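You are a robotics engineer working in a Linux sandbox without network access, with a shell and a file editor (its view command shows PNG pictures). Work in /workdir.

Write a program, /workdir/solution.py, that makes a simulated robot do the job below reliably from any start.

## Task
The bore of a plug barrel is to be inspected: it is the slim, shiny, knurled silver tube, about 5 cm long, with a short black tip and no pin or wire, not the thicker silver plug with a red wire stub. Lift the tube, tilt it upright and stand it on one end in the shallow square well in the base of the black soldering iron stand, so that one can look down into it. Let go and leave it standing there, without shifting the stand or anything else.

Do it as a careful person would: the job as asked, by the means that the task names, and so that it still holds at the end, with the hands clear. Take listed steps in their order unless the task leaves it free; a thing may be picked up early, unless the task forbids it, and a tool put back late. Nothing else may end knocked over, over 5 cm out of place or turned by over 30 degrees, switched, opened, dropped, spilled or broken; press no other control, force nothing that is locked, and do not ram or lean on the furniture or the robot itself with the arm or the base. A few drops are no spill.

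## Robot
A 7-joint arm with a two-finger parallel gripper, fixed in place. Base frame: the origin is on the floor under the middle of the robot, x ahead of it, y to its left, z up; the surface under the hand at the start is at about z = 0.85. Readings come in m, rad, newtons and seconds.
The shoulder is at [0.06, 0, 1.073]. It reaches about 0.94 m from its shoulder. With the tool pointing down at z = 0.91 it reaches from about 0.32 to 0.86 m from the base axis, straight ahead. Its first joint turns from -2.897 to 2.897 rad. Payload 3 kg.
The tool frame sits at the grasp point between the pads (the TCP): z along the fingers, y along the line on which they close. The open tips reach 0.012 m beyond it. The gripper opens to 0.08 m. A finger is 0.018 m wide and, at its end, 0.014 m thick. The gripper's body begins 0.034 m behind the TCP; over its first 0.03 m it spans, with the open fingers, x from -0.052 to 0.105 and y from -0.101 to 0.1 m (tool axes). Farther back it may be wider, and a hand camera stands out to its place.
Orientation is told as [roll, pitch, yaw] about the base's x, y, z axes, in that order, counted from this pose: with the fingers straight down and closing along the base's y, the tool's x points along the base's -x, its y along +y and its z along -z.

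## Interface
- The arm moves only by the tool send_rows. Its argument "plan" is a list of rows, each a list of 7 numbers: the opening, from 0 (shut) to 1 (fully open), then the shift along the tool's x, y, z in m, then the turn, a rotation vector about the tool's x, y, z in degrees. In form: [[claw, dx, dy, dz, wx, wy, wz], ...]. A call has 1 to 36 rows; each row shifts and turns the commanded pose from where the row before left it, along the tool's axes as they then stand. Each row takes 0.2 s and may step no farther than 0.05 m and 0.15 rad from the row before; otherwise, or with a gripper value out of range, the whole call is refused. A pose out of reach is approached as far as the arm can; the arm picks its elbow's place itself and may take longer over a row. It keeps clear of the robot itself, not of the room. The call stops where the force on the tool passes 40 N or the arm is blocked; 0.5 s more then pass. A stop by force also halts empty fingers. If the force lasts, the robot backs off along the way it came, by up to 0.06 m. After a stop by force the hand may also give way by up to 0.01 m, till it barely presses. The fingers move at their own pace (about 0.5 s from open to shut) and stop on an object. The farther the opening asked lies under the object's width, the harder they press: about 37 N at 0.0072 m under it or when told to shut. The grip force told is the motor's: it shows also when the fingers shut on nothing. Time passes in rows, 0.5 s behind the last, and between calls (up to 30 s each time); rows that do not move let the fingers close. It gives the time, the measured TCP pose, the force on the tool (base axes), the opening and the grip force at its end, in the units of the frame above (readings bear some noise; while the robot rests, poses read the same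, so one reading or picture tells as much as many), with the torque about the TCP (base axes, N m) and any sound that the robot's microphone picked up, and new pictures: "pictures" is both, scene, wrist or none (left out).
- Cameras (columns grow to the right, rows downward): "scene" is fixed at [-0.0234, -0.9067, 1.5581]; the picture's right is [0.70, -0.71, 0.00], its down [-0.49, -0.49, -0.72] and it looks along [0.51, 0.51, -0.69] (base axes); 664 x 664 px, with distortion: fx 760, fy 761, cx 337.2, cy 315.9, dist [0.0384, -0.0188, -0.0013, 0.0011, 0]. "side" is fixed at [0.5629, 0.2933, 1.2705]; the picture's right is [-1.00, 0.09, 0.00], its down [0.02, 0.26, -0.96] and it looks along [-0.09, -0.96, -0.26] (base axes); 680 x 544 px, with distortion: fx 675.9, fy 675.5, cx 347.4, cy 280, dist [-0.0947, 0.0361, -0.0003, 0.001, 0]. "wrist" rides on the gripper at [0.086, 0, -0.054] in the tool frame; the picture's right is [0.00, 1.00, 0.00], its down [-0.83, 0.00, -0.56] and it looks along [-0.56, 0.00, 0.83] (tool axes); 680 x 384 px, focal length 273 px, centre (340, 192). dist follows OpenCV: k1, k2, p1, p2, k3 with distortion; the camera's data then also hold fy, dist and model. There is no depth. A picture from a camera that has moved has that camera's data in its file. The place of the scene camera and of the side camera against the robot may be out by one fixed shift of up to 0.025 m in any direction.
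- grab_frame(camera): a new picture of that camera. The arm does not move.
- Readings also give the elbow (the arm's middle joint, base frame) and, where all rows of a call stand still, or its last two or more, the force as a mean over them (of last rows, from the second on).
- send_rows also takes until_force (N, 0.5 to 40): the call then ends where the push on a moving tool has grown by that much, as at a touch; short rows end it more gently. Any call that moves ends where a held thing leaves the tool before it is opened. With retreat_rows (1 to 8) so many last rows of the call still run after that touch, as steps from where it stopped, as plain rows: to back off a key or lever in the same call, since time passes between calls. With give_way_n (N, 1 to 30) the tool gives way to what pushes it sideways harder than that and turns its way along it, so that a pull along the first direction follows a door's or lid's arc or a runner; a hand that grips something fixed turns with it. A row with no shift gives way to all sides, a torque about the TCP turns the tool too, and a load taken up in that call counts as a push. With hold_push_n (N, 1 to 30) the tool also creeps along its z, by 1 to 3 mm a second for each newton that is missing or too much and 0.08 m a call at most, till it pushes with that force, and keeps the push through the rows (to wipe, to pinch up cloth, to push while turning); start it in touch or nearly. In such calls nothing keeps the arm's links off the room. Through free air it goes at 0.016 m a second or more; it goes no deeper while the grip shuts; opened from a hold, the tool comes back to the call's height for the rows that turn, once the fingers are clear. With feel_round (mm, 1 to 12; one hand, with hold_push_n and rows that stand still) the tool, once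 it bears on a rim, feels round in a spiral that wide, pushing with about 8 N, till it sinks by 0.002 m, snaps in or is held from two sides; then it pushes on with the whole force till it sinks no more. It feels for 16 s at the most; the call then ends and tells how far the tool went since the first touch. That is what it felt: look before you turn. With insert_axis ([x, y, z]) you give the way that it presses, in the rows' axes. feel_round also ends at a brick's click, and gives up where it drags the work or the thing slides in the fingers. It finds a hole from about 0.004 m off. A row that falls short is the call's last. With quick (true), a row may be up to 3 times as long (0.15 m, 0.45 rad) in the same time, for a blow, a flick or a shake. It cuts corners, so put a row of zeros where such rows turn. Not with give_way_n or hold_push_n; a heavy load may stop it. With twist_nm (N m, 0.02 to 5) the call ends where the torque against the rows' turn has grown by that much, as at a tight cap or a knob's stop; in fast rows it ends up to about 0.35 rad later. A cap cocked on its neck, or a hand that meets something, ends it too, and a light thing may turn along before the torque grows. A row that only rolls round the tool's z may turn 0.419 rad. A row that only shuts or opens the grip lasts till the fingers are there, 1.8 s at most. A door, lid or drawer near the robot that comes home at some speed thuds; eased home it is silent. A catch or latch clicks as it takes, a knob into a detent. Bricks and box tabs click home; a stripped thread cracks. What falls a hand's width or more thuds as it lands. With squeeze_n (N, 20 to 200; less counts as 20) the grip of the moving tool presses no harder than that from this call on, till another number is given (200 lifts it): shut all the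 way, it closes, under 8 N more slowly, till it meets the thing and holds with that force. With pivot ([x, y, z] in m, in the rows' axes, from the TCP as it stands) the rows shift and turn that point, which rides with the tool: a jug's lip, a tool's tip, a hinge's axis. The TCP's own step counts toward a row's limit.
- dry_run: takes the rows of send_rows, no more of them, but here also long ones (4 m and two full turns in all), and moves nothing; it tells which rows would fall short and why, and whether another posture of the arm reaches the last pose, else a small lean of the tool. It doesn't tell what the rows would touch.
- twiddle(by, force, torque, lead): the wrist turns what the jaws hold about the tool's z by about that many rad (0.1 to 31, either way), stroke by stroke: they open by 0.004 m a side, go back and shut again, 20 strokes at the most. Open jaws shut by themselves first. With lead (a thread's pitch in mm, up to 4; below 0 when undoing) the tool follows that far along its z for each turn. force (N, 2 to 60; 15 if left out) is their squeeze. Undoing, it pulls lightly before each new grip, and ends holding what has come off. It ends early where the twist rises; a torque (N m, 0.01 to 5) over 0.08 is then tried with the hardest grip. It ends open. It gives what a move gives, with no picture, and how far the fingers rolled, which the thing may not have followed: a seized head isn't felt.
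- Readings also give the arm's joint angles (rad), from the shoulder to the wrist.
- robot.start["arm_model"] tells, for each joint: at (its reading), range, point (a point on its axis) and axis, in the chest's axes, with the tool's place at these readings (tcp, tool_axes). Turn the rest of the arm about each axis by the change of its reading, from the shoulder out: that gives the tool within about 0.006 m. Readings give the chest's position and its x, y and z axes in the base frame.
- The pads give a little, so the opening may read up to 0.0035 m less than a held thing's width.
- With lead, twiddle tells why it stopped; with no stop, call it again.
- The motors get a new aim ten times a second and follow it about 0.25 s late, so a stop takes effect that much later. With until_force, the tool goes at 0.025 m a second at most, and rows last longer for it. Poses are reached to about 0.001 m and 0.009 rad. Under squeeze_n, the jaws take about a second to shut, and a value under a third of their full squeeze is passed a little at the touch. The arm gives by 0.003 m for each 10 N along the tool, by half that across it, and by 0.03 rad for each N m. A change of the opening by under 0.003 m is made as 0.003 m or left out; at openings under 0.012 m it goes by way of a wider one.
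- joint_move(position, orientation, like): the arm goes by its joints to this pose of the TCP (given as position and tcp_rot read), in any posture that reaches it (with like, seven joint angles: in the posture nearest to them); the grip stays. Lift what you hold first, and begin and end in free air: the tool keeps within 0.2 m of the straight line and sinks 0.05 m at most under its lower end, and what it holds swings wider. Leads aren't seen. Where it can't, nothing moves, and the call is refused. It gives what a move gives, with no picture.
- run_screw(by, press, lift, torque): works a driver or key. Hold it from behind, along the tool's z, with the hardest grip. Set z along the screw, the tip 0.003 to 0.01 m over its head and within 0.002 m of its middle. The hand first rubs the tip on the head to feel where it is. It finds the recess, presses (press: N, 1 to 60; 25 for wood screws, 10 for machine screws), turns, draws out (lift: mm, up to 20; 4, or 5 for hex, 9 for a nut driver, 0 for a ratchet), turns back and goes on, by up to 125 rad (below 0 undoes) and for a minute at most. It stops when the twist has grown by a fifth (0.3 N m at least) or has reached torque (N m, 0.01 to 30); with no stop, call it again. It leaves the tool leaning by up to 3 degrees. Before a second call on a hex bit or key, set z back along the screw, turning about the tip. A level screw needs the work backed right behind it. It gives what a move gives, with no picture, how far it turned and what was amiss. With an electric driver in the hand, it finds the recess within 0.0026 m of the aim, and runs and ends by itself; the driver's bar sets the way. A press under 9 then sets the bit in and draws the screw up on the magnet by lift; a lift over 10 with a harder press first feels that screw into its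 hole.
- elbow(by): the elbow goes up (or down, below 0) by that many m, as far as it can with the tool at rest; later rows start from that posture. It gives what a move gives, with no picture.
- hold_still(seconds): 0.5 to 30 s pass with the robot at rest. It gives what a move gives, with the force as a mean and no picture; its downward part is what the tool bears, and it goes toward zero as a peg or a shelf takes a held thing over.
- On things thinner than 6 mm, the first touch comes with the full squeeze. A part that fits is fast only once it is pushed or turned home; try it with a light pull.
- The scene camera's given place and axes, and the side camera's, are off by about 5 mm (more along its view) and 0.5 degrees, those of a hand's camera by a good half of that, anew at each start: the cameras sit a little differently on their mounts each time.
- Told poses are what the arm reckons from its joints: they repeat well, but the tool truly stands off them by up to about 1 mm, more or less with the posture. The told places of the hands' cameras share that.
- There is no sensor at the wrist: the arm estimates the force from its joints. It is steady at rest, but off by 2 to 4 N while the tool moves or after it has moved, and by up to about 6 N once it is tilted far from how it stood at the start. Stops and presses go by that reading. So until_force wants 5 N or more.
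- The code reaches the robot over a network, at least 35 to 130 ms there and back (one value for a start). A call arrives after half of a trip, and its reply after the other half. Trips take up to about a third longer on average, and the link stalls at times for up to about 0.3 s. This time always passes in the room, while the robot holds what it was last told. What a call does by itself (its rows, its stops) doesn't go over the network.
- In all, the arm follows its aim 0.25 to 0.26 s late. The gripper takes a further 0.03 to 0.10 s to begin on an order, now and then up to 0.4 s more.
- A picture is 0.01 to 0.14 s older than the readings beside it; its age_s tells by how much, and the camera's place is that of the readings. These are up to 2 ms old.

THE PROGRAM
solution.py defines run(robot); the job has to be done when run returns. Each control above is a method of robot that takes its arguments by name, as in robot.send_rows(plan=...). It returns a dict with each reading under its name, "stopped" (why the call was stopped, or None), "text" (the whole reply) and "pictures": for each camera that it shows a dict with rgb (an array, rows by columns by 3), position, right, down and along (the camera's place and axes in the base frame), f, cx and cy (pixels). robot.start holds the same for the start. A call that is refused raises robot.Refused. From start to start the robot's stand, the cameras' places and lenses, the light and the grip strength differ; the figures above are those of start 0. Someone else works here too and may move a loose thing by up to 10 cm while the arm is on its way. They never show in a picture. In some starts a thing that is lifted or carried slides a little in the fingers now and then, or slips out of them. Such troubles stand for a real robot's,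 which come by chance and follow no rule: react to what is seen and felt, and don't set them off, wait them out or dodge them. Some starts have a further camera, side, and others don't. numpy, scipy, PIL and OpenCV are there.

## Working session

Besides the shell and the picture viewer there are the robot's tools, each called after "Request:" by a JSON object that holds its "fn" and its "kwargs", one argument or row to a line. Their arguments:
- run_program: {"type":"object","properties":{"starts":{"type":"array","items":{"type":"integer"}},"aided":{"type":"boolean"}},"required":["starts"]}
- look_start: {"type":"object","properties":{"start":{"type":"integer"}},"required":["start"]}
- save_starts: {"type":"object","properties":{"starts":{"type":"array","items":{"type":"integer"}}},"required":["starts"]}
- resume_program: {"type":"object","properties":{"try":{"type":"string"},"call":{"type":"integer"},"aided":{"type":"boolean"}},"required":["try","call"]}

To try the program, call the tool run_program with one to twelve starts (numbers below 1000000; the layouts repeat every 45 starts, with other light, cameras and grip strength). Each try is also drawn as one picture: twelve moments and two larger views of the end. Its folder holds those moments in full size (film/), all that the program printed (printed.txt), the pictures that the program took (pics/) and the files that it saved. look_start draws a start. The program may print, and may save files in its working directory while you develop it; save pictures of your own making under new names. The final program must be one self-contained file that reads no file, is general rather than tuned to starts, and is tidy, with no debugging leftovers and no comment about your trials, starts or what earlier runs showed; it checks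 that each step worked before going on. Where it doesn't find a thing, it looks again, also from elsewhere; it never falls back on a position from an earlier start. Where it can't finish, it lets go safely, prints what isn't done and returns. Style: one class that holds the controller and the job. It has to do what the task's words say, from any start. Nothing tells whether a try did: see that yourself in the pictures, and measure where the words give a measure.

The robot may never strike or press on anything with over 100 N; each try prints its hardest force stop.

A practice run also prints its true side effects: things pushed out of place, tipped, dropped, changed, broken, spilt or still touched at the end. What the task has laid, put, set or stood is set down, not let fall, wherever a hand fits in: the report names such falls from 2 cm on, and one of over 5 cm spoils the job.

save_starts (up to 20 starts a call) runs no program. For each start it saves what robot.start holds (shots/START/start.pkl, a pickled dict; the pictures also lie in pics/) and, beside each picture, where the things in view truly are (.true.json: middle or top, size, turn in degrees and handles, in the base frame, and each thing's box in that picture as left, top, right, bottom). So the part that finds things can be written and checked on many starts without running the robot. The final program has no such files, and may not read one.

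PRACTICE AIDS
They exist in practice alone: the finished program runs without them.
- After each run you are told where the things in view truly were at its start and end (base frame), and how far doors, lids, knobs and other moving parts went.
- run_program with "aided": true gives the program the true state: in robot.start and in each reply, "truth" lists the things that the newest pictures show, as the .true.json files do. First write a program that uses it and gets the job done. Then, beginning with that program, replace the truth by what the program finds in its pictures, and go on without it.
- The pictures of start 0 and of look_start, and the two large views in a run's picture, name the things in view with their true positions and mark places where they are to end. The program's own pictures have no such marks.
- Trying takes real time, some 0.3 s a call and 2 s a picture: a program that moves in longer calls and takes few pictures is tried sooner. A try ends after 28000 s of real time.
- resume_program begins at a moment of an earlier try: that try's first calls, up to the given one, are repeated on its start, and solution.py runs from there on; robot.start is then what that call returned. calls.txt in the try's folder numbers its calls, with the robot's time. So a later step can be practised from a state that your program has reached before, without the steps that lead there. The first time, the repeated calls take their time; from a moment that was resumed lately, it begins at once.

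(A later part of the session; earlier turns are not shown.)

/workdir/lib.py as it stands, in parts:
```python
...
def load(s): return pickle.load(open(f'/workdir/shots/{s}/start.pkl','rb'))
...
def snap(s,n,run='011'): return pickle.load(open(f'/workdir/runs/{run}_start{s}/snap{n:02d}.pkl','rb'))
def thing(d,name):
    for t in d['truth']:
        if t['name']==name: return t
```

View /workdir/v/a.png

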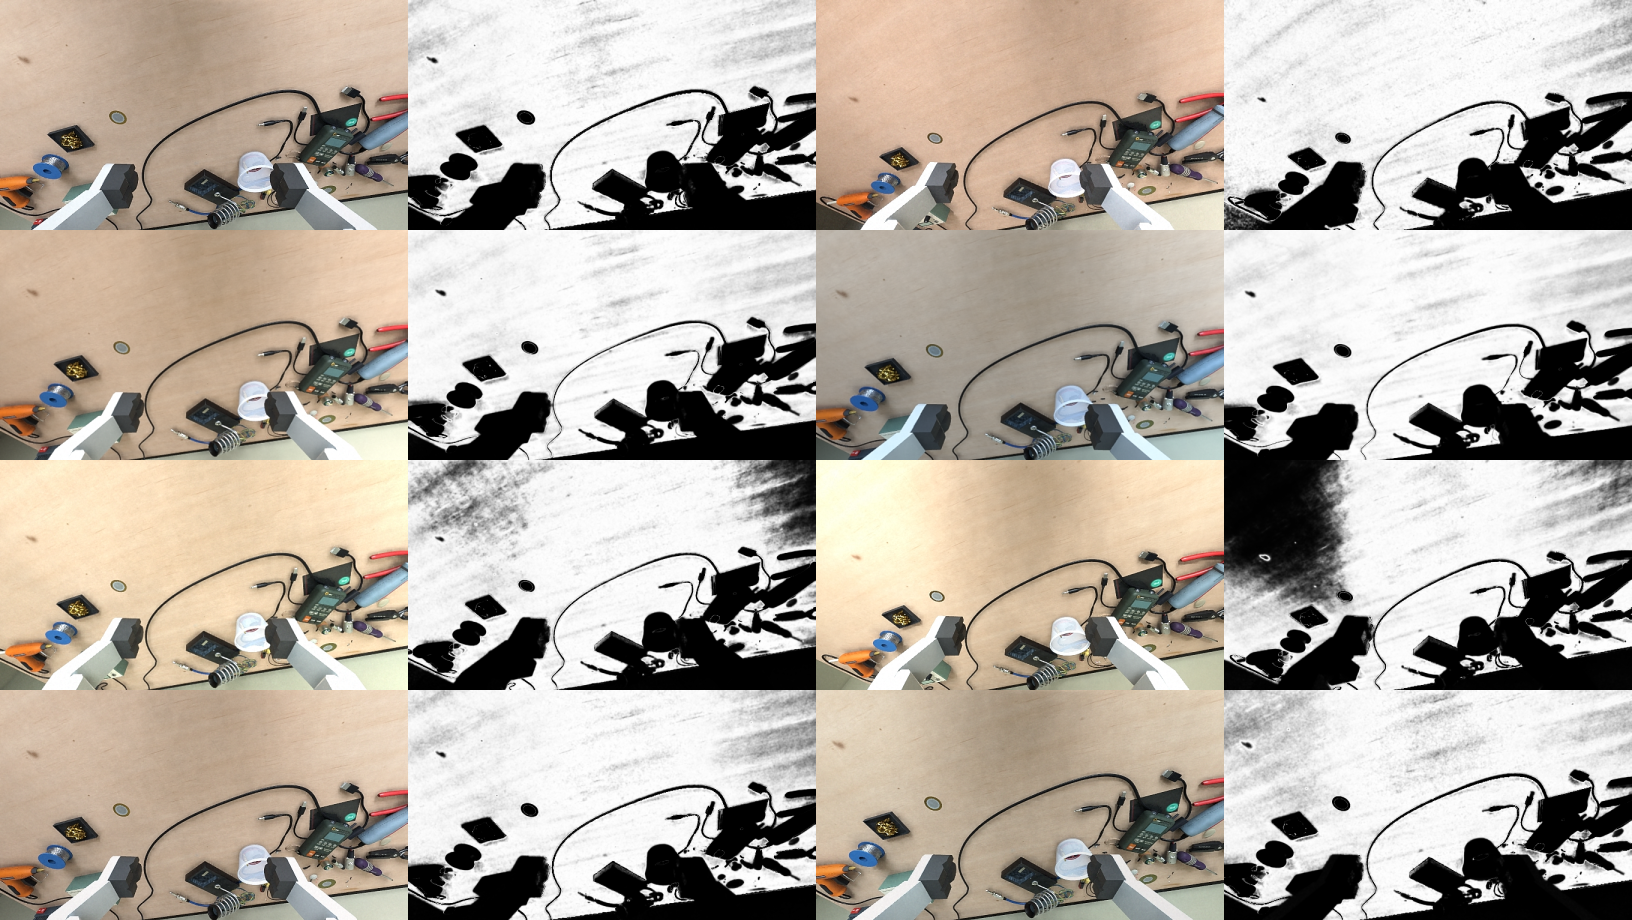

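```bash
cd /workdir && cp solution.py old_collector.py && cat > solution.py <<'E'
"""Stands the knurled plug barrel, bore up, in the well of the soldering iron stand.

Among other things the tube can only be taken from straight above, while the stand's coil only admits
a hand that comes in low from the front. So the tube is first carried to a bare part of the bench, taken
anew with the hand slanted, and then turned upright. Everything is found with the wrist camera, whose
mounting is measured from the finger pads.

A pose is [x, y, z, roll, pitch, yaw] and a place on the bench is [x, y, heading], in m and degrees.
The tube's heading runs from its mouth to its black tip, the stand's from its well to its coil.
"""
from types import SimpleNamespace

import cv2
import numpy as np
from scipy.ndimage import map_coordinates
from scipy.spatial.transform import Rotation

MM = 0.001
UP = np.array([0.0, 0.0, 1.0])
BENCH = 0.85

# The robot.
SHOULDER = np.array([0.06, 0.0, 0.0])
FULL_OPEN = 0.08
TOOL_DOWN = np.diag([-1.0, 1.0, -1.0])
EYE = np.array([0.0862, 0.0, -0.055])
EYE_AXES = np.array([[0, 1, 0], [-0.8268, 0, -0.5625], [-0.5625, 0, 0.8268]]).T

# The things.
TUBE_RADIUS = 7 * MM
TUBE_HALF = 23.8 * MM
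TUBE_WIDTHS = (9.5 * MM, 15.5 * MM)
WELL_FLOOR = 11 * MM
BASE_TOP = 21 * MM

# How the job is done.
TRAVEL_HEIGHT = BENCH + 0.14
CARRY_HEIGHT = BENCH + 0.09
HOVER_HEIGHT = BENCH + 0.065
SLANT = 30.0
SLEEVE_GRIPS = (-18 * MM, -15.5 * MM, -20.5 * MM, -4 * MM)
KNURL_GRIP = -4 * MM
ATTEMPTS = 7


# Geometry

def unit(v):
    return v / np.maximum(np.linalg.norm(v, axis=-1, keepdims=True), 1e-9)


def level(heading):
    """The horizontal unit vector with this heading."""
    angle = np.radians(heading)
    return np.stack([np.cos(angle), np.sin(angle), 0 * angle], -1)


def heading_of(v):
    return np.degrees(np.arctan2(v[1], v[0]))


def near(angle, middle):
    """The same direction as angle, counted within half a turn of middle."""
    return middle + (angle - middle + 180) % 360 - 180


def azimuth_of(point):
    return heading_of(point[:2] - SHOULDER[:2])


def polar(radius, azimuth, height):
    return SHOULDER + radius * level(azimuth) + height * UP


def raised(place, height):
    """The point at this height over a place, or over each of several places."""
    return np.concatenate([place[..., :2], np.full_like(place[..., :1], height)], -1)


def at_height(pose, height):
    return np.r_[pose[:2], height, pose[3:]]


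def tool_axes(pose):
    return Rotation.from_euler("xyz", pose[3:], degrees=True).as_matrix() @ TOOL_DOWN


def block(*spans):
    """A grid of points in m. Each span is given in mm: a value, a list of values or (from, to, count)."""
    axes = [np.linspace(*span) if isinstance(span, tuple) else np.atleast_1d(span) for span in spans]
    return np.stack(np.meshgrid(*axes), -1).reshape(-1, len(spans)) * MM


def arc(along, radius, first, last, count):
    """Points in m on a circle round the first axis, given in mm and degrees."""
    angles = np.radians(np.linspace(first, last, count))
    return np.column_stack([np.full(count, along), radius * np.sin(angles), radius * np.cos(angles)]) * MM


def edges(*parts):
    """From pairs of (edge points, way to the brighter side): all the points, and their brighter neighbours."""
    return np.array([np.vstack([points for points, _ in parts]),
                     np.vstack([points + MM * unit(np.asarray(way, float)) for points, way in parts])])


def placed(places, points):
    """Where points given as (ahead, left, up) lie in the base frame, for each of these places."""
    ahead = level(places[:, 2])
    return raised(places, BENCH)[:, None] + points @ np.stack([ahead, np.cross(UP, ahead), UP + 0 * ahead], -2)


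# Shapes

# The outline of one pad when the gripper is wide open, in the tool frame.
PAD_EDGES = edges(
    (block(8.6, 49.4, (-4, 5.5, 8)), [0, 1, 0]),
    (block((-7.5, 6.5, 8), 48.1, -5.4), [0, 1, 0]),
    (block(-8.6, (41, 47.5, 8), -5.4), [-1, 0, 0]),
    (block(-8.6, 40, (-5, -1, 4)), [0, -1, 0]),
    (block(7.6, (41.5, 47.5, 8), 10.7), [0, 0, 1]))

# The tube, from its middle, as (towards the tip, aside, towards the camera). A zone is (look, weight, points):
# knurl, sleeve and tip, then bare wood beside it and beyond both ends, where a plug has its pin and wire.
TUBE_ZONES = (
    ("silver", 1.5, block((-9.5, 6, 6), (-4.5, 4.5, 4), 5.5)),
    ("grey", 1.0, block((-21, -13, 4), (-2.5, 2.5, 3), 5.5)),
    ("black", 1.5, block((13, 22, 5), (-2.5, 2.5, 3), 3)),
    ("wood", 0.6, block((-20, 20, 9), 9.5, 0)),
    ("wood", 0.6, block((-20, 20, 9), -9.5, 0)),
    ("wood", 0.6, block((-40, -34, 3), (-2, 2, 2), 0)),
    ("wood", 0.6, block((33, 39, 3), (-2, 2, 2), 0)))
BORE = arc(-23.8, 4.7, 0, 337.5, 16)
TIP_END = arc(23.8, 4.7, -60, 60, 7)
TUBE_EDGES = edges(
    (BORE, BORE * [0, 1, 1]),
    (block((-9, 3, 5), 6.6, 0), [0, -1, 0]),
    (block((-9, 3, 5), -6.6, 0), [0, 1, 0]),
    (arc(8.8, 6.7, -60, 60, 9), [-1, 0, 0]),
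    (block((14, 22, 4), 4.9, 0), [0, 1, 0]),
    (block((14, 22, 4), -4.9, 0), [0, -1, 0]),
    (TIP_END, TIP_END * [0.13, 1, 0.5]))
# Its cross sections: distance from the mouth and outer radius; and the inner radii at the mouth and the tip.
SECTIONS, SECTION_RADII = np.array([[0, 12.8, 22, 31.8, 47.6], [6.1, 6.6, 6.6, 6.6, 4.7]]) * MM
MOUTH_RADIUS, HOLE_RADIUS = 4.8 * MM, 2.5 * MM

# The stand, from the bench under the middle of its well, as (ahead, left, up): rim, back, well and nut.
STAND_ZONES = (
    ("black", 2.0, np.vstack([block(-28, (-36, 36, 7), 21), block((-20, 90, 9), [-37, 37], 21)])),
    ("black", 1.0, block((38, 90, 5), [-28, -18, 18, 28], 21)),
    ("slate", 1.0, block((-4, 24, 5), (-22, 22, 6), 11)),
    ("silver", 0.7, block((50, 60, 3), (-4, 6, 3), 24)))
STAND_SIDES = (
    (block(-31, (-36, 36, 14), 0), np.array([-1, 0, 0])),
    (block((-22, 76, 12), 42.5, 0), np.array([0, 1, 0])),
    (block((-22, 76, 12), -42.5, 0), np.array([0, -1, 0])))

# The bench that the slanted hand and its camera come close to, and a margin round it.
HAND_ROOM = block((-140, 50, 48), (-45, 45, 24), 0)
HAND_MARGIN = block((-170, 90, 33), (-100, 100, 26), 0)


# Vision

def search(score, start, spread, rounds=6, count=250):
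    """The best parameters near start and their mark; score marks many rows of parameters at once."""
    random = np.random.default_rng(0)
    best, cover = np.array(start, float), np.diag(np.square(spread))
    for _ in range(rounds):
        tries = np.vstack([best, random.multivariate_normal(best, cover, count)])
        marks = score(tries)
        elite = tries[np.argsort(marks)[-count // 12:]]
        best, cover = elite[-1], 0.15 * cover + np.cov(elite.T)
    return best, marks.max()


def classify(rgb):
    """Maps of how wooden, grey, silver, black and slate blue each pixel is, judged against the bench's colour."""
    def above(value, edge, softness):
        return 0.5 + 0.5 * np.tanh((value - edge) / softness)

    logs = np.log(rgb.astype(np.float32) + 8)
    tone = np.dstack([logs.mean(-1), logs[..., 1] - logs[..., 0], logs[..., 2] - logs[..., 0]])
    burnt = rgb[..., 0] > 250
    warm = tone[(tone[..., 0] > 4.2) & (tone[..., 2] < -0.05) & ~burnt][::11]
    if len(warm) < 100:
        raise RuntimeError("the camera does not show the bench")
    bench = np.median(warm, 0)
    for _ in range(3):
        apart = np.linalg.norm(warm[:, 1:] - bench[1:], axis=1)
        bench = np.median(warm[apart <= max(0.08, apart.min())], 0)
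    light = tone[..., 0] - bench[0]
    green, blue = (cv2.GaussianBlur(tone[..., k] - bench[k], (0, 0), 0.8) for k in (1, 2))
    wood = np.exp(-(green / 0.07) ** 2 - ((blue + 0.02) / 0.14) ** 2) * above(light, -1.4, 0.3)
    grey = np.exp(-((green - 0.15) / 0.08) ** 2 - ((blue - 0.2) / 0.14) ** 2)
    return {"shade": np.log(rgb.mean(-1) + 40),
            "wood": np.maximum(wood, burnt & (rgb[..., 2] < 245)),
            "grey": grey,
            "silver": grey * above(cv2.GaussianBlur(light, (0, 0), 1.0), -0.7, 0.3),
            "black": above(-light, 0.9, 0.3),
            "slate": above(-light, 0.7, 0.3) * above(blue, 0.45, 0.1)}


def camera_axes(picture):
    return Rotation.from_matrix(np.transpose([picture["right"], picture["down"], picture["along"]])).as_matrix()


def view_of(picture, mount):
    """A wrist picture's maps and camera, corrected by the mount's shift and roll."""
    axes = camera_axes(picture)
    return SimpleNamespace(
        rgb=picture["rgb"], maps=classify(picture["rgb"]),
        eye=np.array(picture["position"]) + axes @ mount[:3],
        axes=axes @ Rotation.from_euler("z", mount[3]).as_matrix(),
        focal=picture["f"], middle=np.array([picture["cx"], picture["cy"]]))


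def project(view, points):
    local = (points - view.eye) @ view.axes
    return view.focal * local[..., :2] / np.maximum(local[..., 2:], MM) + view.middle


def sample(image, pixels):
    return map_coordinates(image, [pixels[..., 1], pixels[..., 0]], order=1, output=float)


def contrast(image, pixels, brighter, reach):
    """From -1 to 1: how much the image brightens across each pixel, towards its brighter neighbour."""
    step = reach * unit(brighter - pixels)
    return np.tanh((sample(image, pixels + step) - sample(image, pixels - step)) / 0.8)


def likeness(view, zones):
    """From 0 to 1: how well all the zones (look, weight, pixels) have their look."""
    logs = [np.log(sample(view.maps[look], pixels).mean(-1) + 0.03) for look, _, pixels in zones]
    return np.exp(np.average(logs, 0, [weight for _, weight, _ in zones]))


def fit_mount(pictures):
    """The wrist camera's shift and roll on its mount, and a mark, from pictures with the gripper wide open."""
    shade = np.log(np.max([picture["rgb"] for picture in pictures], 0).mean(-1) + 40)
    focal, middle = pictures[0]["f"], [pictures[0]["cx"], pictures[0]["cy"]]
    pads = (np.concatenate([PAD_EDGES, PAD_EDGES * [1, -1, 1]], 1) - EYE) @ EYE_AXES

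    def score(mounts, reach):
        local = (pads[:, None] - mounts[:, None, :3]) @ Rotation.from_euler("z", mounts[:, 3:]).as_matrix()
        return contrast(shade, *(focal * local[..., :2] / local[..., 2:] + middle), reach).mean(-1)

    tries = block((-12, 12, 17), (-12, 12, 17), (-22, 22, 23), 0)
    mount, _ = search(lambda x: score(x, 2.5), tries[score(tries, 4).argmax()], [MM, MM, 2 * MM, 0.005], 4, 500)
    return search(lambda x: score(x, 1), mount, [0.4 * MM, 0.4 * MM, MM, 0.005], 7, 500)


def guesses(view, look, height, spacing, score, count):
    """The most promising places, well apart or opposed, among those where the picture has this look."""
    rows, columns = np.nonzero(cv2.blur(view.maps[look], (5, 5))[::3, ::3] > 0.45)
    rays = np.column_stack([(3.0 * np.column_stack([columns, rows]) - view.middle) / view.focal, np.ones(len(rows))])
    rays = rays @ view.axes.T
    rays *= (height - view.eye[2]) / np.minimum(rays[:, 2:], -MM)
    seeds = (view.eye + rays[np.linalg.norm(rays, axis=1) < 0.45])[:, :2]
    seeds = np.unique(np.round(seeds / spacing), axis=0) * spacing
    headings = np.arange(0.0, 360.0, 12.0)
    tries = np.column_stack([np.repeat(seeds, len(headings), 0), np.tile(headings, len(seeds))])
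    if len(tries):
        tries = tries[np.argsort(-np.concatenate([score(part) for part in np.array_split(tries, 16)]))]
    chosen = []
    while len(tries) and len(chosen) < count:
        chosen.append(tries[0])
        offsets = tries - tries[0]
        tries = tries[(np.linalg.norm(offsets[:, :2], axis=1) > 5 * spacing) | (level(offsets[:, 2])[:, 0] < 0)]
    return chosen


def tube_pixels(view, middles, axes, points):
    aside = unit(np.cross(axes, view.eye - middles))
    return project(view, middles[:, None] + points @ np.stack([axes, aside, np.cross(aside, axes)], -2))


def tube_likeness(view, middles, axes, zones=TUBE_ZONES):
    return likeness(view, [(look, weight, tube_pixels(view, middles, axes, points)) for look, weight, points in zones])


def tube_outline(view, middles, axes):
    """How well the tube's edges show; those of the bore count only where it faces the camera."""
    marks = contrast(view.maps["shade"], *(tube_pixels(view, middles, axes, points) for points in TUBE_EDGES), 1.2)
    weights = np.ones_like(marks)
    weights[:, :len(BORE)] = np.clip((unit(middles - view.eye) * axes).sum(-1, keepdims=True) / 0.4, 0, 1)
    return np.average(marks, -1, weights)


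def lying(places):
    return raised(places, BENCH + TUBE_RADIUS), level(places[:, 2])


def fit_tube(view, guess):
    """The place of the tube near a guess, and a mark: about 0.5 for the tube, under 0.3 for other things."""
    place, _ = search(lambda x: tube_likeness(view, *lying(x)), guess, [2 * MM, 2 * MM, 7], 4)
    place, outline = search(lambda x: tube_outline(view, *lying(x)), place, [1.2 * MM, 1.2 * MM, 3])
    return place, outline * tube_likeness(view, *lying(place[None]))[0]


def spot_tubes(view):
    places = guesses(view, "silver", BENCH + 2 * TUBE_RADIUS, 3 * MM, lambda x: tube_likeness(view, *lying(x)), 10)
    return [fit_tube(view, place) for place in places]


def stand_sides(view, places, margin):
    """The pixels of the base's outline and of points beyond it: its foot on a near side, its top on a far one."""
    for points, outward in STAND_SIDES:
        edge, beyond = placed(places, points), placed(places, points + margin * outward)
        lift = BASE_TOP * UP * (((view.eye - edge) * (beyond - edge)).sum(-1, keepdims=True) < 0)
        yield project(view, edge + lift), project(view, beyond + lift)


def stand_likeness(view, places):
    zones = [(look, weight, project(view, placed(places, points))) for look, weight, points in STAND_ZONES]
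    return likeness(view, zones + [("wood", 0.6, beyond) for _, beyond in stand_sides(view, places, 9 * MM)])


def stand_outline(view, places):
    return np.mean([contrast(view.maps["shade"], *side, 2.5).mean(-1) for side in stand_sides(view, places, MM)], 0)


def spot_stands(view):
    """Places of the well, each with a mark: about 0.5 for the stand, under 0.35 for other things."""
    found = []
    for guess in guesses(view, "black", BENCH + WELL_FLOOR, 8 * MM, lambda x: stand_likeness(view, x), 3):
        place, _ = search(lambda x: stand_likeness(view, x), guess, [5 * MM, 5 * MM, 6], 4)
        place, outline = search(lambda x: stand_outline(view, x), place, [2.5 * MM, 2.5 * MM, 2])
        found.append((place, outline * stand_likeness(view, place[None])[0]))
    return found


def best_of(found, least):
    """The place with the best mark, or None if that is under least."""
    place, mark = max(found, key=lambda pair: pair[1], default=(None, 0))
    return place if mark >= least else None


def fit_held(view, mouth, axis, across):
    """The held tube's mouth and axis, and a mark, from how it hides the bench, which also shows through its bore.

    The pads let it slide and turn only in the plane that is square to across.
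    """
    frame = np.array([axis, np.cross(axis, across), across])
    patch = mouth + block(0, (-13, 17, 76), (-3, 3, 15)).reshape(76, 15, 3) @ frame
    pixels = np.minimum(project(view, patch), 2 * view.middle - 1)
    colours = np.log(np.stack([sample(view.rgb[..., k], pixels) for k in range(3)], -1) + 8)
    off = colours - np.linspace(np.median(colours[:5], (0, 1)), np.median(colours[-5:], (0, 1)), 76)[:, None]
    plain = np.exp(-(off.mean(-1) / 0.15) ** 2 - ((off[..., 1] - off[..., 0]) / 0.06) ** 2).ravel() - 0.65
    eye, rays = frame @ (view.eye - mouth), (patch - view.eye).reshape(-1, 1, 3) @ frame.T
    hits = eye[1:] + rays[..., 1:] / rays[..., :1] * (SECTIONS - eye[0])[:, None]

    def score(slides):
        centres = slides[:, None, :1] + slides[:, None, 1:] * SECTIONS
        apart = np.hypot(hits[..., 0] - centres, hits[..., 1])
        past = (apart - SECTION_RADII).min(-1)
        through = np.minimum(MOUTH_RADIUS - apart[..., 0], HOLE_RADIUS - apart[..., -1])
        return (0.5 + 0.5 * np.tanh(np.maximum(past, through) / (0.3 * MM))) @ plain

    (shift, slope), mark = search(score, [0, 0], [2 * MM, 0.09], 5)
    return mouth + shift * frame[1], unit(axis + slope * frame[1]), mark / max(plain[plain > 0].sum(), 100)


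def stands_upright(view, well):
    """Whether the tube is seen standing in the well with its mouth up."""
    middles = placed(well[None], block((-20, 20, 41), (-26, 26, 53), 0))[0] + (WELL_FLOOR + TUBE_HALF) * UP
    axes = np.tile(-UP, (len(middles), 1))
    return (tube_outline(view, middles, axes) * tube_likeness(view, middles, axes, TUBE_ZONES[:1])).max() > 0.11


def bare_place(view, azimuth):
    """A place near this azimuth where the tube can be laid and taken with a slanted hand, or None."""
    choices = [(radius, turn) for radius in np.arange(0.44, 0.57, 0.02) for turn in range(-30, 31, 5)]
    places = np.array([[*polar(radius, azimuth + turn, 0)[:2], azimuth + turn - 75] for radius, turn in choices])
    taken = (cv2.blur(view.maps["wood"], (3, 3)) < 0.3) - 1.0
    room, margin = (1 + sample(taken, project(view, placed(places, points))).mean(-1)
                    for points in (HAND_ROOM, HAND_MARGIN))
    costs = 20 * room + margin + [0.2 * abs(radius - 0.46) + 0.001 * abs(turn) for radius, turn in choices]
    return places[costs.argmin()] if room[costs.argmin()] < 0.005 else None


class TubeJob:
    """The arm's controller and the job. A step that did not work raises RuntimeError and is tried anew."""

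    def __init__(self, robot):
        self.robot = robot
        self.reading = robot.start
        self.pose = np.r_[robot.start["position"], np.degrees(robot.start["tcp_rot"])]
        self.opening = FULL_OPEN
        self.mount = None       # the wrist camera's shift and roll
        self.well = None        # the stand's place
        self.bare = None        # where the tube is laid between the two grips
        self.leads = []         # places where the tube may be, the likeliest first
        self.grip = None        # how the tube is held: the point along it, the hand's roll and its pitch
        self.misses = 0         # grips from above that did not get it

    # Controller

    def rows_to(self, pose, step=0.04):
        """Rows from the commanded pose to this one, swinging round the shoulder."""
        ends = np.array([[np.linalg.norm(p[:2] - SHOULDER[:2]), azimuth_of(p), *p[2:]] for p in (self.pose, pose)])
        change = np.abs(ends[1] - ends[0])
        length = np.linalg.norm([change[0], ends[:, 0].max() * np.radians(change[1]), change[2]])
        count = int(max(length / step, change[3:].sum() / 7)) + 1
        path = [np.r_[polar(*p[:3]), p[3:]] for p in np.linspace(*ends, count + 1)]
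        rows = []
        for start, end in zip(path, path[1:]):
            back = tool_axes(start).T
            turn = Rotation.from_matrix(back @ tool_axes(end)).as_rotvec(degrees=True)
            rows.append(np.r_[self.opening / FULL_OPEN, back @ (end[:3] - start[:3]), turn].tolist())
        return rows

    def adopt(self, position, angles):
        """Takes a measured pose as the commanded one."""
        self.pose = np.r_[position, near(np.asarray(angles), self.pose[3:])]

    def move(self, pose, step=0.04, **options):
        """Moves towards a pose and tells whether the hand got there."""
        rows = self.rows_to(pose, step)
        for first in range(0, len(rows), 36):
            self.reading = self.robot.send_rows(plan=rows[first:first + 36], **options)
            if self.reading["stopped"] or "out of reach" in self.reading["text"]:
                self.pose = self.pose + (pose - self.pose) * first / len(rows)
                self.adopt(self.reading["position"], np.degrees(self.reading["tcp_rot"]))
                return False
        self.pose = np.array(pose, float)
        return True

    def go(self, pose, step=0.04):
        """Moves to a pose through free air, with the tube if it is held."""
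        arrived = self.move(pose, step)
        self.check_hold()
        if not arrived:
            raise RuntimeError(f"the arm did not get through: {self.reading['stopped'] or 'out of reach'}")

    def rise(self, height):
        if self.pose[2] < height - 2 * MM:
            self.move(at_height(self.pose, height), 0.02)
            self.check_hold()

    def travel(self, pose):
        """Takes the empty hand over everything on the bench to a pose, or as near as it reaches."""
        self.rise(TRAVEL_HEIGHT)
        if not self.move(pose) and self.reading["stopped"]:
            raise RuntimeError(f"the arm did not get through: {self.reading['stopped']}")

    def lower(self, height, force):
        """Sinks gently to a height and tells whether it met something first: a stop that repeats is a touch."""
        target = at_height(self.pose, height)
        stops = [np.inf]
        while not self.move(target, 2.5 * MM, until_force=force):
            self.check_hold()
            if stops[-1] - self.pose[2] < 1.2 * MM:
                return True
            stops.append(self.pose[2])
        return False

    def rest(self, rows=1, **options):
        self.reading = self.robot.send_rows(plan=[[self.opening / FULL_OPEN, 0, 0, 0, 0, 0, 0]] * rows, **options)

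    def set_opening(self, opening):
        if opening != self.opening:
            self.opening = opening
            self.rest()

    def holds_tube(self):
        return TUBE_WIDTHS[0] < self.reading["gripper_width"] < TUBE_WIDTHS[1]

    def check_hold(self):
        if self.grip is not None and not self.holds_tube():
            self.grip = None
            self.leads = [np.r_[self.pose[:2], azimuth_of(self.pose)]]
            raise RuntimeError("the tube slipped out of the fingers")

    def picture(self):
        """A wrist picture with the arm at rest. The hand's pose is taken from the camera's, so that both agree."""
        self.rest(pictures="wrist")
        self.check_hold()
        picture = self.reading["pictures"]["wrist"]
        axes = camera_axes(picture) @ EYE_AXES.T
        angles = Rotation.from_matrix(axes @ TOOL_DOWN).as_euler("xyz", degrees=True)
        self.adopt(picture["position"] - axes @ EYE, angles)
        return picture

    def look(self):
        return view_of(self.picture(), self.mount)

    # Finding things

    def survey(self):
        """Yields the views of one stretch of the bench after another, first where the scene camera is aimed."""
        scene = self.robot.start["pictures"]["scene"]
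        eye, along = np.array(scene["position"]), np.array(scene["along"])
        middle = azimuth_of(eye + along * (BENCH - eye[2]) / along[2])
        for radius, turns in ((0.64, (36, 12, -12, -36)), (0.44, (-60, -20, 20, 60)), (0.68, (48, 24, 0, -24, -48))):
            pictures = []
            for turn in turns:
                self.travel(np.r_[polar(radius, middle + turn, BENCH + 0.19), 0, 0, middle + turn])
                self.set_opening(FULL_OPEN)
                pictures.append(self.picture())
            if self.mount is None:
                mount, mark = fit_mount(pictures)
                if mark < 0.4:
                    continue
                self.mount = mount
            yield [view_of(picture, self.mount) for picture in pictures]

    def tube_leads(self, views):
        found = sorted((pair for view in views for pair in spot_tubes(view)), key=lambda pair: -pair[1])
        leads = []
        for place, mark in found:
            if mark > 0.18 and all(np.linalg.norm(place[:2] - lead[:2]) > 0.03 for lead in leads):
                leads.append(place)
        return leads[:4]

    def find_stand(self):
        for views in self.survey():
            self.leads = self.leads or self.tube_leads(views)
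            self.well = best_of([pair for view in views for pair in spot_stands(view)], 0.38)
            if self.well is not None:
                return
        raise RuntimeError("the soldering iron stand was not found")

    def find_bare_place(self):
        for turn in (8, 45, -30):
            azimuth = azimuth_of(self.well) + turn
            self.travel(np.r_[polar(0.42, azimuth, BENCH + 0.23), 0, 0, azimuth])
            self.bare = bare_place(self.look(), azimuth)
            if self.bare is not None:
                return
        raise RuntimeError("no bare part of the bench was found")

    def inspect(self, lead):
        """Looks at a lead from close by, into the mouth if there is one. Gives the tube's place, or None."""
        for _ in range(3):
            yaw = near(lead[2], azimuth_of(lead) + 45)
            self.travel(np.r_[raised(lead, TRAVEL_HEIGHT) - 0.04 * level(yaw), 0, 0, yaw])
            found = spot_tubes(self.look())
            place = best_of(found, 0.25)
            if place is None:
                return None
            if np.linalg.norm(place[:2] - lead[:2]) < 0.015 and abs(near(place[2] - lead[2], 0)) < 20:
                return best_of(found, 0.33)
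            lead = place
        return None

    def find_tube(self):
        stretches = self.survey()
        while True:
            while self.leads:
                place = self.inspect(self.leads.pop(0))
                if place is not None:
                    self.leads = [place]
                    return place
            views = next(stretches, None)
            if views is None:
                raise RuntimeError("the tube was not found")
            self.leads = self.tube_leads(views)

    def see_tube(self, place):
        """Measures the tube's place again from where the hand is."""
        view = self.look()
        seen = best_of([fit_tube(view, place)], 0.3)
        if seen is None:
            raise RuntimeError("the tube is no longer where it was")
        self.leads = [seen]
        return seen

    # Handling the tube

    def grip_pose(self, place, along, roll, pitch):
        """The pose that has this point of the lying tube between the pads, with the tips just off the bench."""
        pose = np.r_[0, 0, 0, roll, pitch, near(place[2], azimuth_of(place) + 45)]
        axes = tool_axes(pose)
        tips = np.abs(axes[2]) @ [9 * MM, 23 * MM, 12 * MM]
        depth = (tips + 1.5 * MM - TUBE_RADIUS) / -axes[2, 2]
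        pose[:3] = raised(place, BENCH + TUBE_RADIUS) + along * level(place[2]) - depth * axes[:, 2]
        return pose

    def upright_grip(self, place):
        """A grip from above, leaning outward no more than the arm's reach demands."""
        along = SLEEVE_GRIPS[self.misses % len(SLEEVE_GRIPS)]
        outward = level(azimuth_of(place) - place[2])
        for lean in (0, 6, 12, 18):
            grip = along, lean * outward[1], -lean * outward[0]
            if "fall short" not in self.robot.dry_run(plan=self.rows_to(self.grip_pose(place, *grip)))["text"]:
                return grip
        raise RuntimeError("the tube lies out of reach")

    def take(self, place, grip):
        """Sinks round the tube, shuts the fingers on it and lifts it."""
        pose = self.grip_pose(place, *grip)
        self.go(at_height(pose, BENCH + 0.048), 0.015)
        self.lower(pose[2], 7)
        if self.pose[2] > pose[2] + 3 * MM:
            raise RuntimeError("something is in the way of the fingers")
        opening = self.opening
        self.set_opening(0.0)
        if not self.holds_tube():
            self.set_opening(opening)
            raise RuntimeError("the fingers did not get the tube")
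        self.grip = grip
        self.rise(CARRY_HEIGHT)

    def pick_from_above(self, place):
        self.set_opening(17.5 * MM)
        grip = self.upright_grip(place)
        for _ in range(3):
            self.go(at_height(self.grip_pose(place, *grip), HOVER_HEIGHT), 0.02)
            aimed, place = place, self.see_tube(place)
            if np.linalg.norm(place[:2] - aimed[:2]) < 1.5 * MM:
                break
        self.misses += 1
        self.take(place, grip)
        self.misses = 0

    def lay_down(self):
        """Lays the held tube on the bare part of the bench and lifts the hand off it."""
        pose = self.grip_pose(self.bare, *self.grip)
        self.rise(CARRY_HEIGHT)
        self.go(at_height(np.r_[pose[:3], self.pose[3:5], pose[5]], CARRY_HEIGHT))
        self.go(at_height(pose, CARRY_HEIGHT))
        self.go(at_height(pose, pose[2] + 0.02), 0.02)
        self.lower(pose[2] - 3 * MM, 5)
        self.grip, self.leads = None, [self.bare]
        self.set_opening(17.5 * MM)
        self.set_opening(26 * MM)
        self.rise(HOVER_HEIGHT)

    def pick_slanted(self):
        self.go(at_height(self.grip_pose(self.bare, SLEEVE_GRIPS[0], 0, 0), HOVER_HEIGHT))
        place = self.see_tube(self.see_tube(self.bare))
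        self.take(place, (KNURL_GRIP, 0, -SLANT))

    def held_as_taken(self):
        """The tube's mouth and axis in the tool frame, as it came between the pads."""
        pose = self.grip_pose(self.bare, *self.grip)
        axis = level(self.bare[2])
        mouth = raised(self.bare, BENCH + TUBE_RADIUS) - TUBE_HALF * axis
        return np.array([mouth - pose[:3], axis]) @ tool_axes(pose)

    def placing_pose(self, mouth, axis, back, height):
        """The pose that has the held tube upright, its tip this far in front of the well's middle and over its floor."""
        pitch = np.degrees(np.arctan2(-axis[0], axis[2]))
        pose = np.r_[0, 0, 0, 0, pitch, near(self.well[2] + 180, azimuth_of(self.well) - 45)]
        tip = raised(self.well, BENCH + WELL_FLOOR + height) - back * level(self.well[2])
        pose[:3] = tip - tool_axes(pose) @ (mouth + 2 * TUBE_HALF * axis)
        return pose

    def face_the_well(self):
        """Brings the tube upright in front of the stand, looks at both, and gives the tube's mouth and axis."""
        held = self.held_as_taken()
        self.go(np.r_[self.pose[:4], 90 - SLANT, self.pose[5]])
        for back in (0.1, 0.11, 0.09, 0.13):
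            self.go(self.placing_pose(*held, back, 0.04))
            view = self.look()
            well = best_of(spot_stands(view), 0.36)
            if well is None:
                continue
            moved, self.well = np.linalg.norm(well[:2] - self.well[:2]), well
            axes = tool_axes(self.pose)
            mouth, axis, mark = fit_held(view, self.pose[:3] + axes @ held[0], axes @ held[1], axes[:, 1])
            mouth, axis = np.array([mouth - self.pose[:3], axis]) @ axes
            if moved < 0.02 and mark > 0.85 and axis @ held[1] > np.cos(np.radians(12)):
                return mouth, axis
        self.well = None
        raise RuntimeError("the tube and the well were not both seen as they should be")

    def stand_in_well(self):
        held = self.face_the_well()
        self.go(self.placing_pose(*held, 0, 0.025), 0.025)
        floor = self.placing_pose(*held, 0, 0)[2]
        if not self.lower(floor - 6 * MM, 5) or self.pose[2] > floor + 7.5 * MM:
            self.go(self.placing_pose(*held, 0, 0.03), 0.01)
            self.go(self.placing_pose(*held, 0.1, 0.04), 0.025)
            raise RuntimeError("the tube did not come down on the well's floor")
        self.grip, self.leads = None, []
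        self.set_opening(17.5 * MM)
        self.set_opening(35 * MM)
        backward = -tool_axes(self.pose)[:, 2]
        self.go(self.pose + np.r_[0.05 * backward, 0, 0, 0], 0.01)
        self.go(self.pose + np.r_[0.07 * backward + 0.04 * UP, 0, 0, 0], 0.025)

    def check_standing(self):
        for shift in (0 * UP, -0.02 * level(self.well[2]), 0.03 * UP):
            self.go(self.pose + np.r_[shift, 0, 0, 0])
            if stands_upright(self.look(), self.well):
                return
        raise RuntimeError("the tube is not standing in the well")

    # The job

    def attempt(self):
        if self.well is None:
            self.find_stand()
        if self.bare is None:
            self.find_bare_place()
        self.pick_from_above(self.find_tube())
        self.lay_down()
        self.pick_slanted()
        self.stand_in_well()
        self.check_standing()

    def let_go(self):
        """Lays the tube down if it is still held, and lifts the hand clear."""
        for _ in range(3):
            try:
                if self.grip is not None:
                    self.lay_down()
                self.rise(TRAVEL_HEIGHT)
                return
            except (RuntimeError, self.robot.Refused) as trouble:
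                print(f"While letting go: {trouble}.")

    def run(self):
        for _ in range(ATTEMPTS):
            try:
                self.attempt()
                print("Done: the tube stands upright in the well.")
                return
            except (RuntimeError, self.robot.Refused) as trouble:
                print(f"Setback: {trouble}.")
                self.let_go()
        print("Not done: the tube is not standing in the well.")


def run(robot):
    TubeJob(robot).run()
E
cat > t.py <<'E'
from lib import *
import solution as S, time
np.set_printoptions(suppress=True,linewidth=220,sign=' ',precision=3)
PO=pickle.load(open('poses.pkl','rb'))
for s in (13,15,19,20,21,22):
    t0=time.time(); m,k=S.fit_mount([snap(s,n)['pic'] for n in (0,1,2)]); V=lambda n:S.view_of(snap(s,n)['pic'],m)
    w=thing(snap(s,3),'iron stand sponge well')
    T=sorted([p for n in (0,1,2) for p in S.spot_tubes(V(n))],key=lambda p:-p[1]); W=sorted([p for n in (0,1,2) for p in S.spot_stands(V(n))],key=lambda p:-p[1])
    b=S.bare_place(V(4),S.azimuth_of(W[0][0])+8)
    c=snap(s,17)['pic']; R=S.camera_axes(c)@S.EYE_AXES.T; p=c['position']-R@S.EYE; ax=R@[-.866,0,.5]
    mo,a,mk=S.fit_held(V(17),p+R@[-.003,0,.0123]-.0238*ax,ax,R[:,1])
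    print(s,round(k,2),T[0][0]-PO[s,3],[round(t[1],2) for t in T[:3]],W[0][0]-[*w['top'][:2],w['yaw']-180],[round(t[1],2) for t in W[:3]],b,np.linalg.norm(b[:2]-[.06,0]).round(2),(S.azimuth_of(b)-S.azimuth_of(W[0][0])).round(),np.degrees(np.arccos(-a[2])).round(1),round(mk,2),[S.stands_upright(V(n),W[0][0]) for n in (17,22)],round(time.time()-t0,1))
E
python3 t.py
```

```text
13 0.7 [ -0.002  -0.001 360.573] [np.float64(0.54), np.float64(0.25), np.float64(0.23)] [ -0.002  -0.002 359.685] [np.float64(0.53), np.float64(0.16), np.float64(0.13)] [   0.225   -0.429 -143.919] 0.46 -7.0 0.6 0.97 [np.False_, np.True_] 2.7
15 0.71 [   0.       0.     359.385] [np.float64(0.5), np.float64(0.23), np.float64(0.23)] [   0.       0.     359.876] [np.float64(0.59), np.float64(0.22), np.float64(0.13)] [   0.174   -0.446 -150.663] 0.46 -7.0 4.0 0.97 [np.False_, np.True_] 2.7
19 0.6 [  0.     -0.001 360.186] [np.float64(0.43), np.float64(0.29), np.float64(0.19)] [  0.001  -0.002 360.719] [np.float64(0.55), np.float64(0.23), np.float64(0.17)] [   0.227   -0.429 -143.709] 0.46 -7.0 0.1 0.95 [np.False_, np.True_] 2.5
20 0.65 [ -0.001   0.001 360.512] [np.float64(0.49), np.float64(0.23), np.float64(0.2)] [ -0.001   0.003 359.825] [np.float64(0.58), np.float64(0.41), np.float64(0.14)] [   0.2     -0.438 -147.26 ] 0.46 -7.0 0.2 0.96 [np.False_, np.True_] 2.7
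21 0.7 [   0.       0.001  360.12 ] [np.float64(0.53), np.float64(0.25), np.float64(0.22)] [ -0.001  -0.    360.322] [np.float64(0.57), np.float64(0.54), np.float64(0.1)] [   0.173   -0.446 -150.764] 0.46 -7.0 1.0 0.97 [np.False_, np.True_] 3.4
22 0.7 [ -0.     -0.    360.177] [np.float64(0.59), np.float64(0.24), np.float64(0.23)] [ -0.001  -0.001 359.955] [np.float64(0.54), np.float64(0.15), np.float64(0.11)] [   0.226   -0.429 -143.81 ] 0.46 -7.0 5.0 0.95 [np.False_, np.True_] 2.7
```

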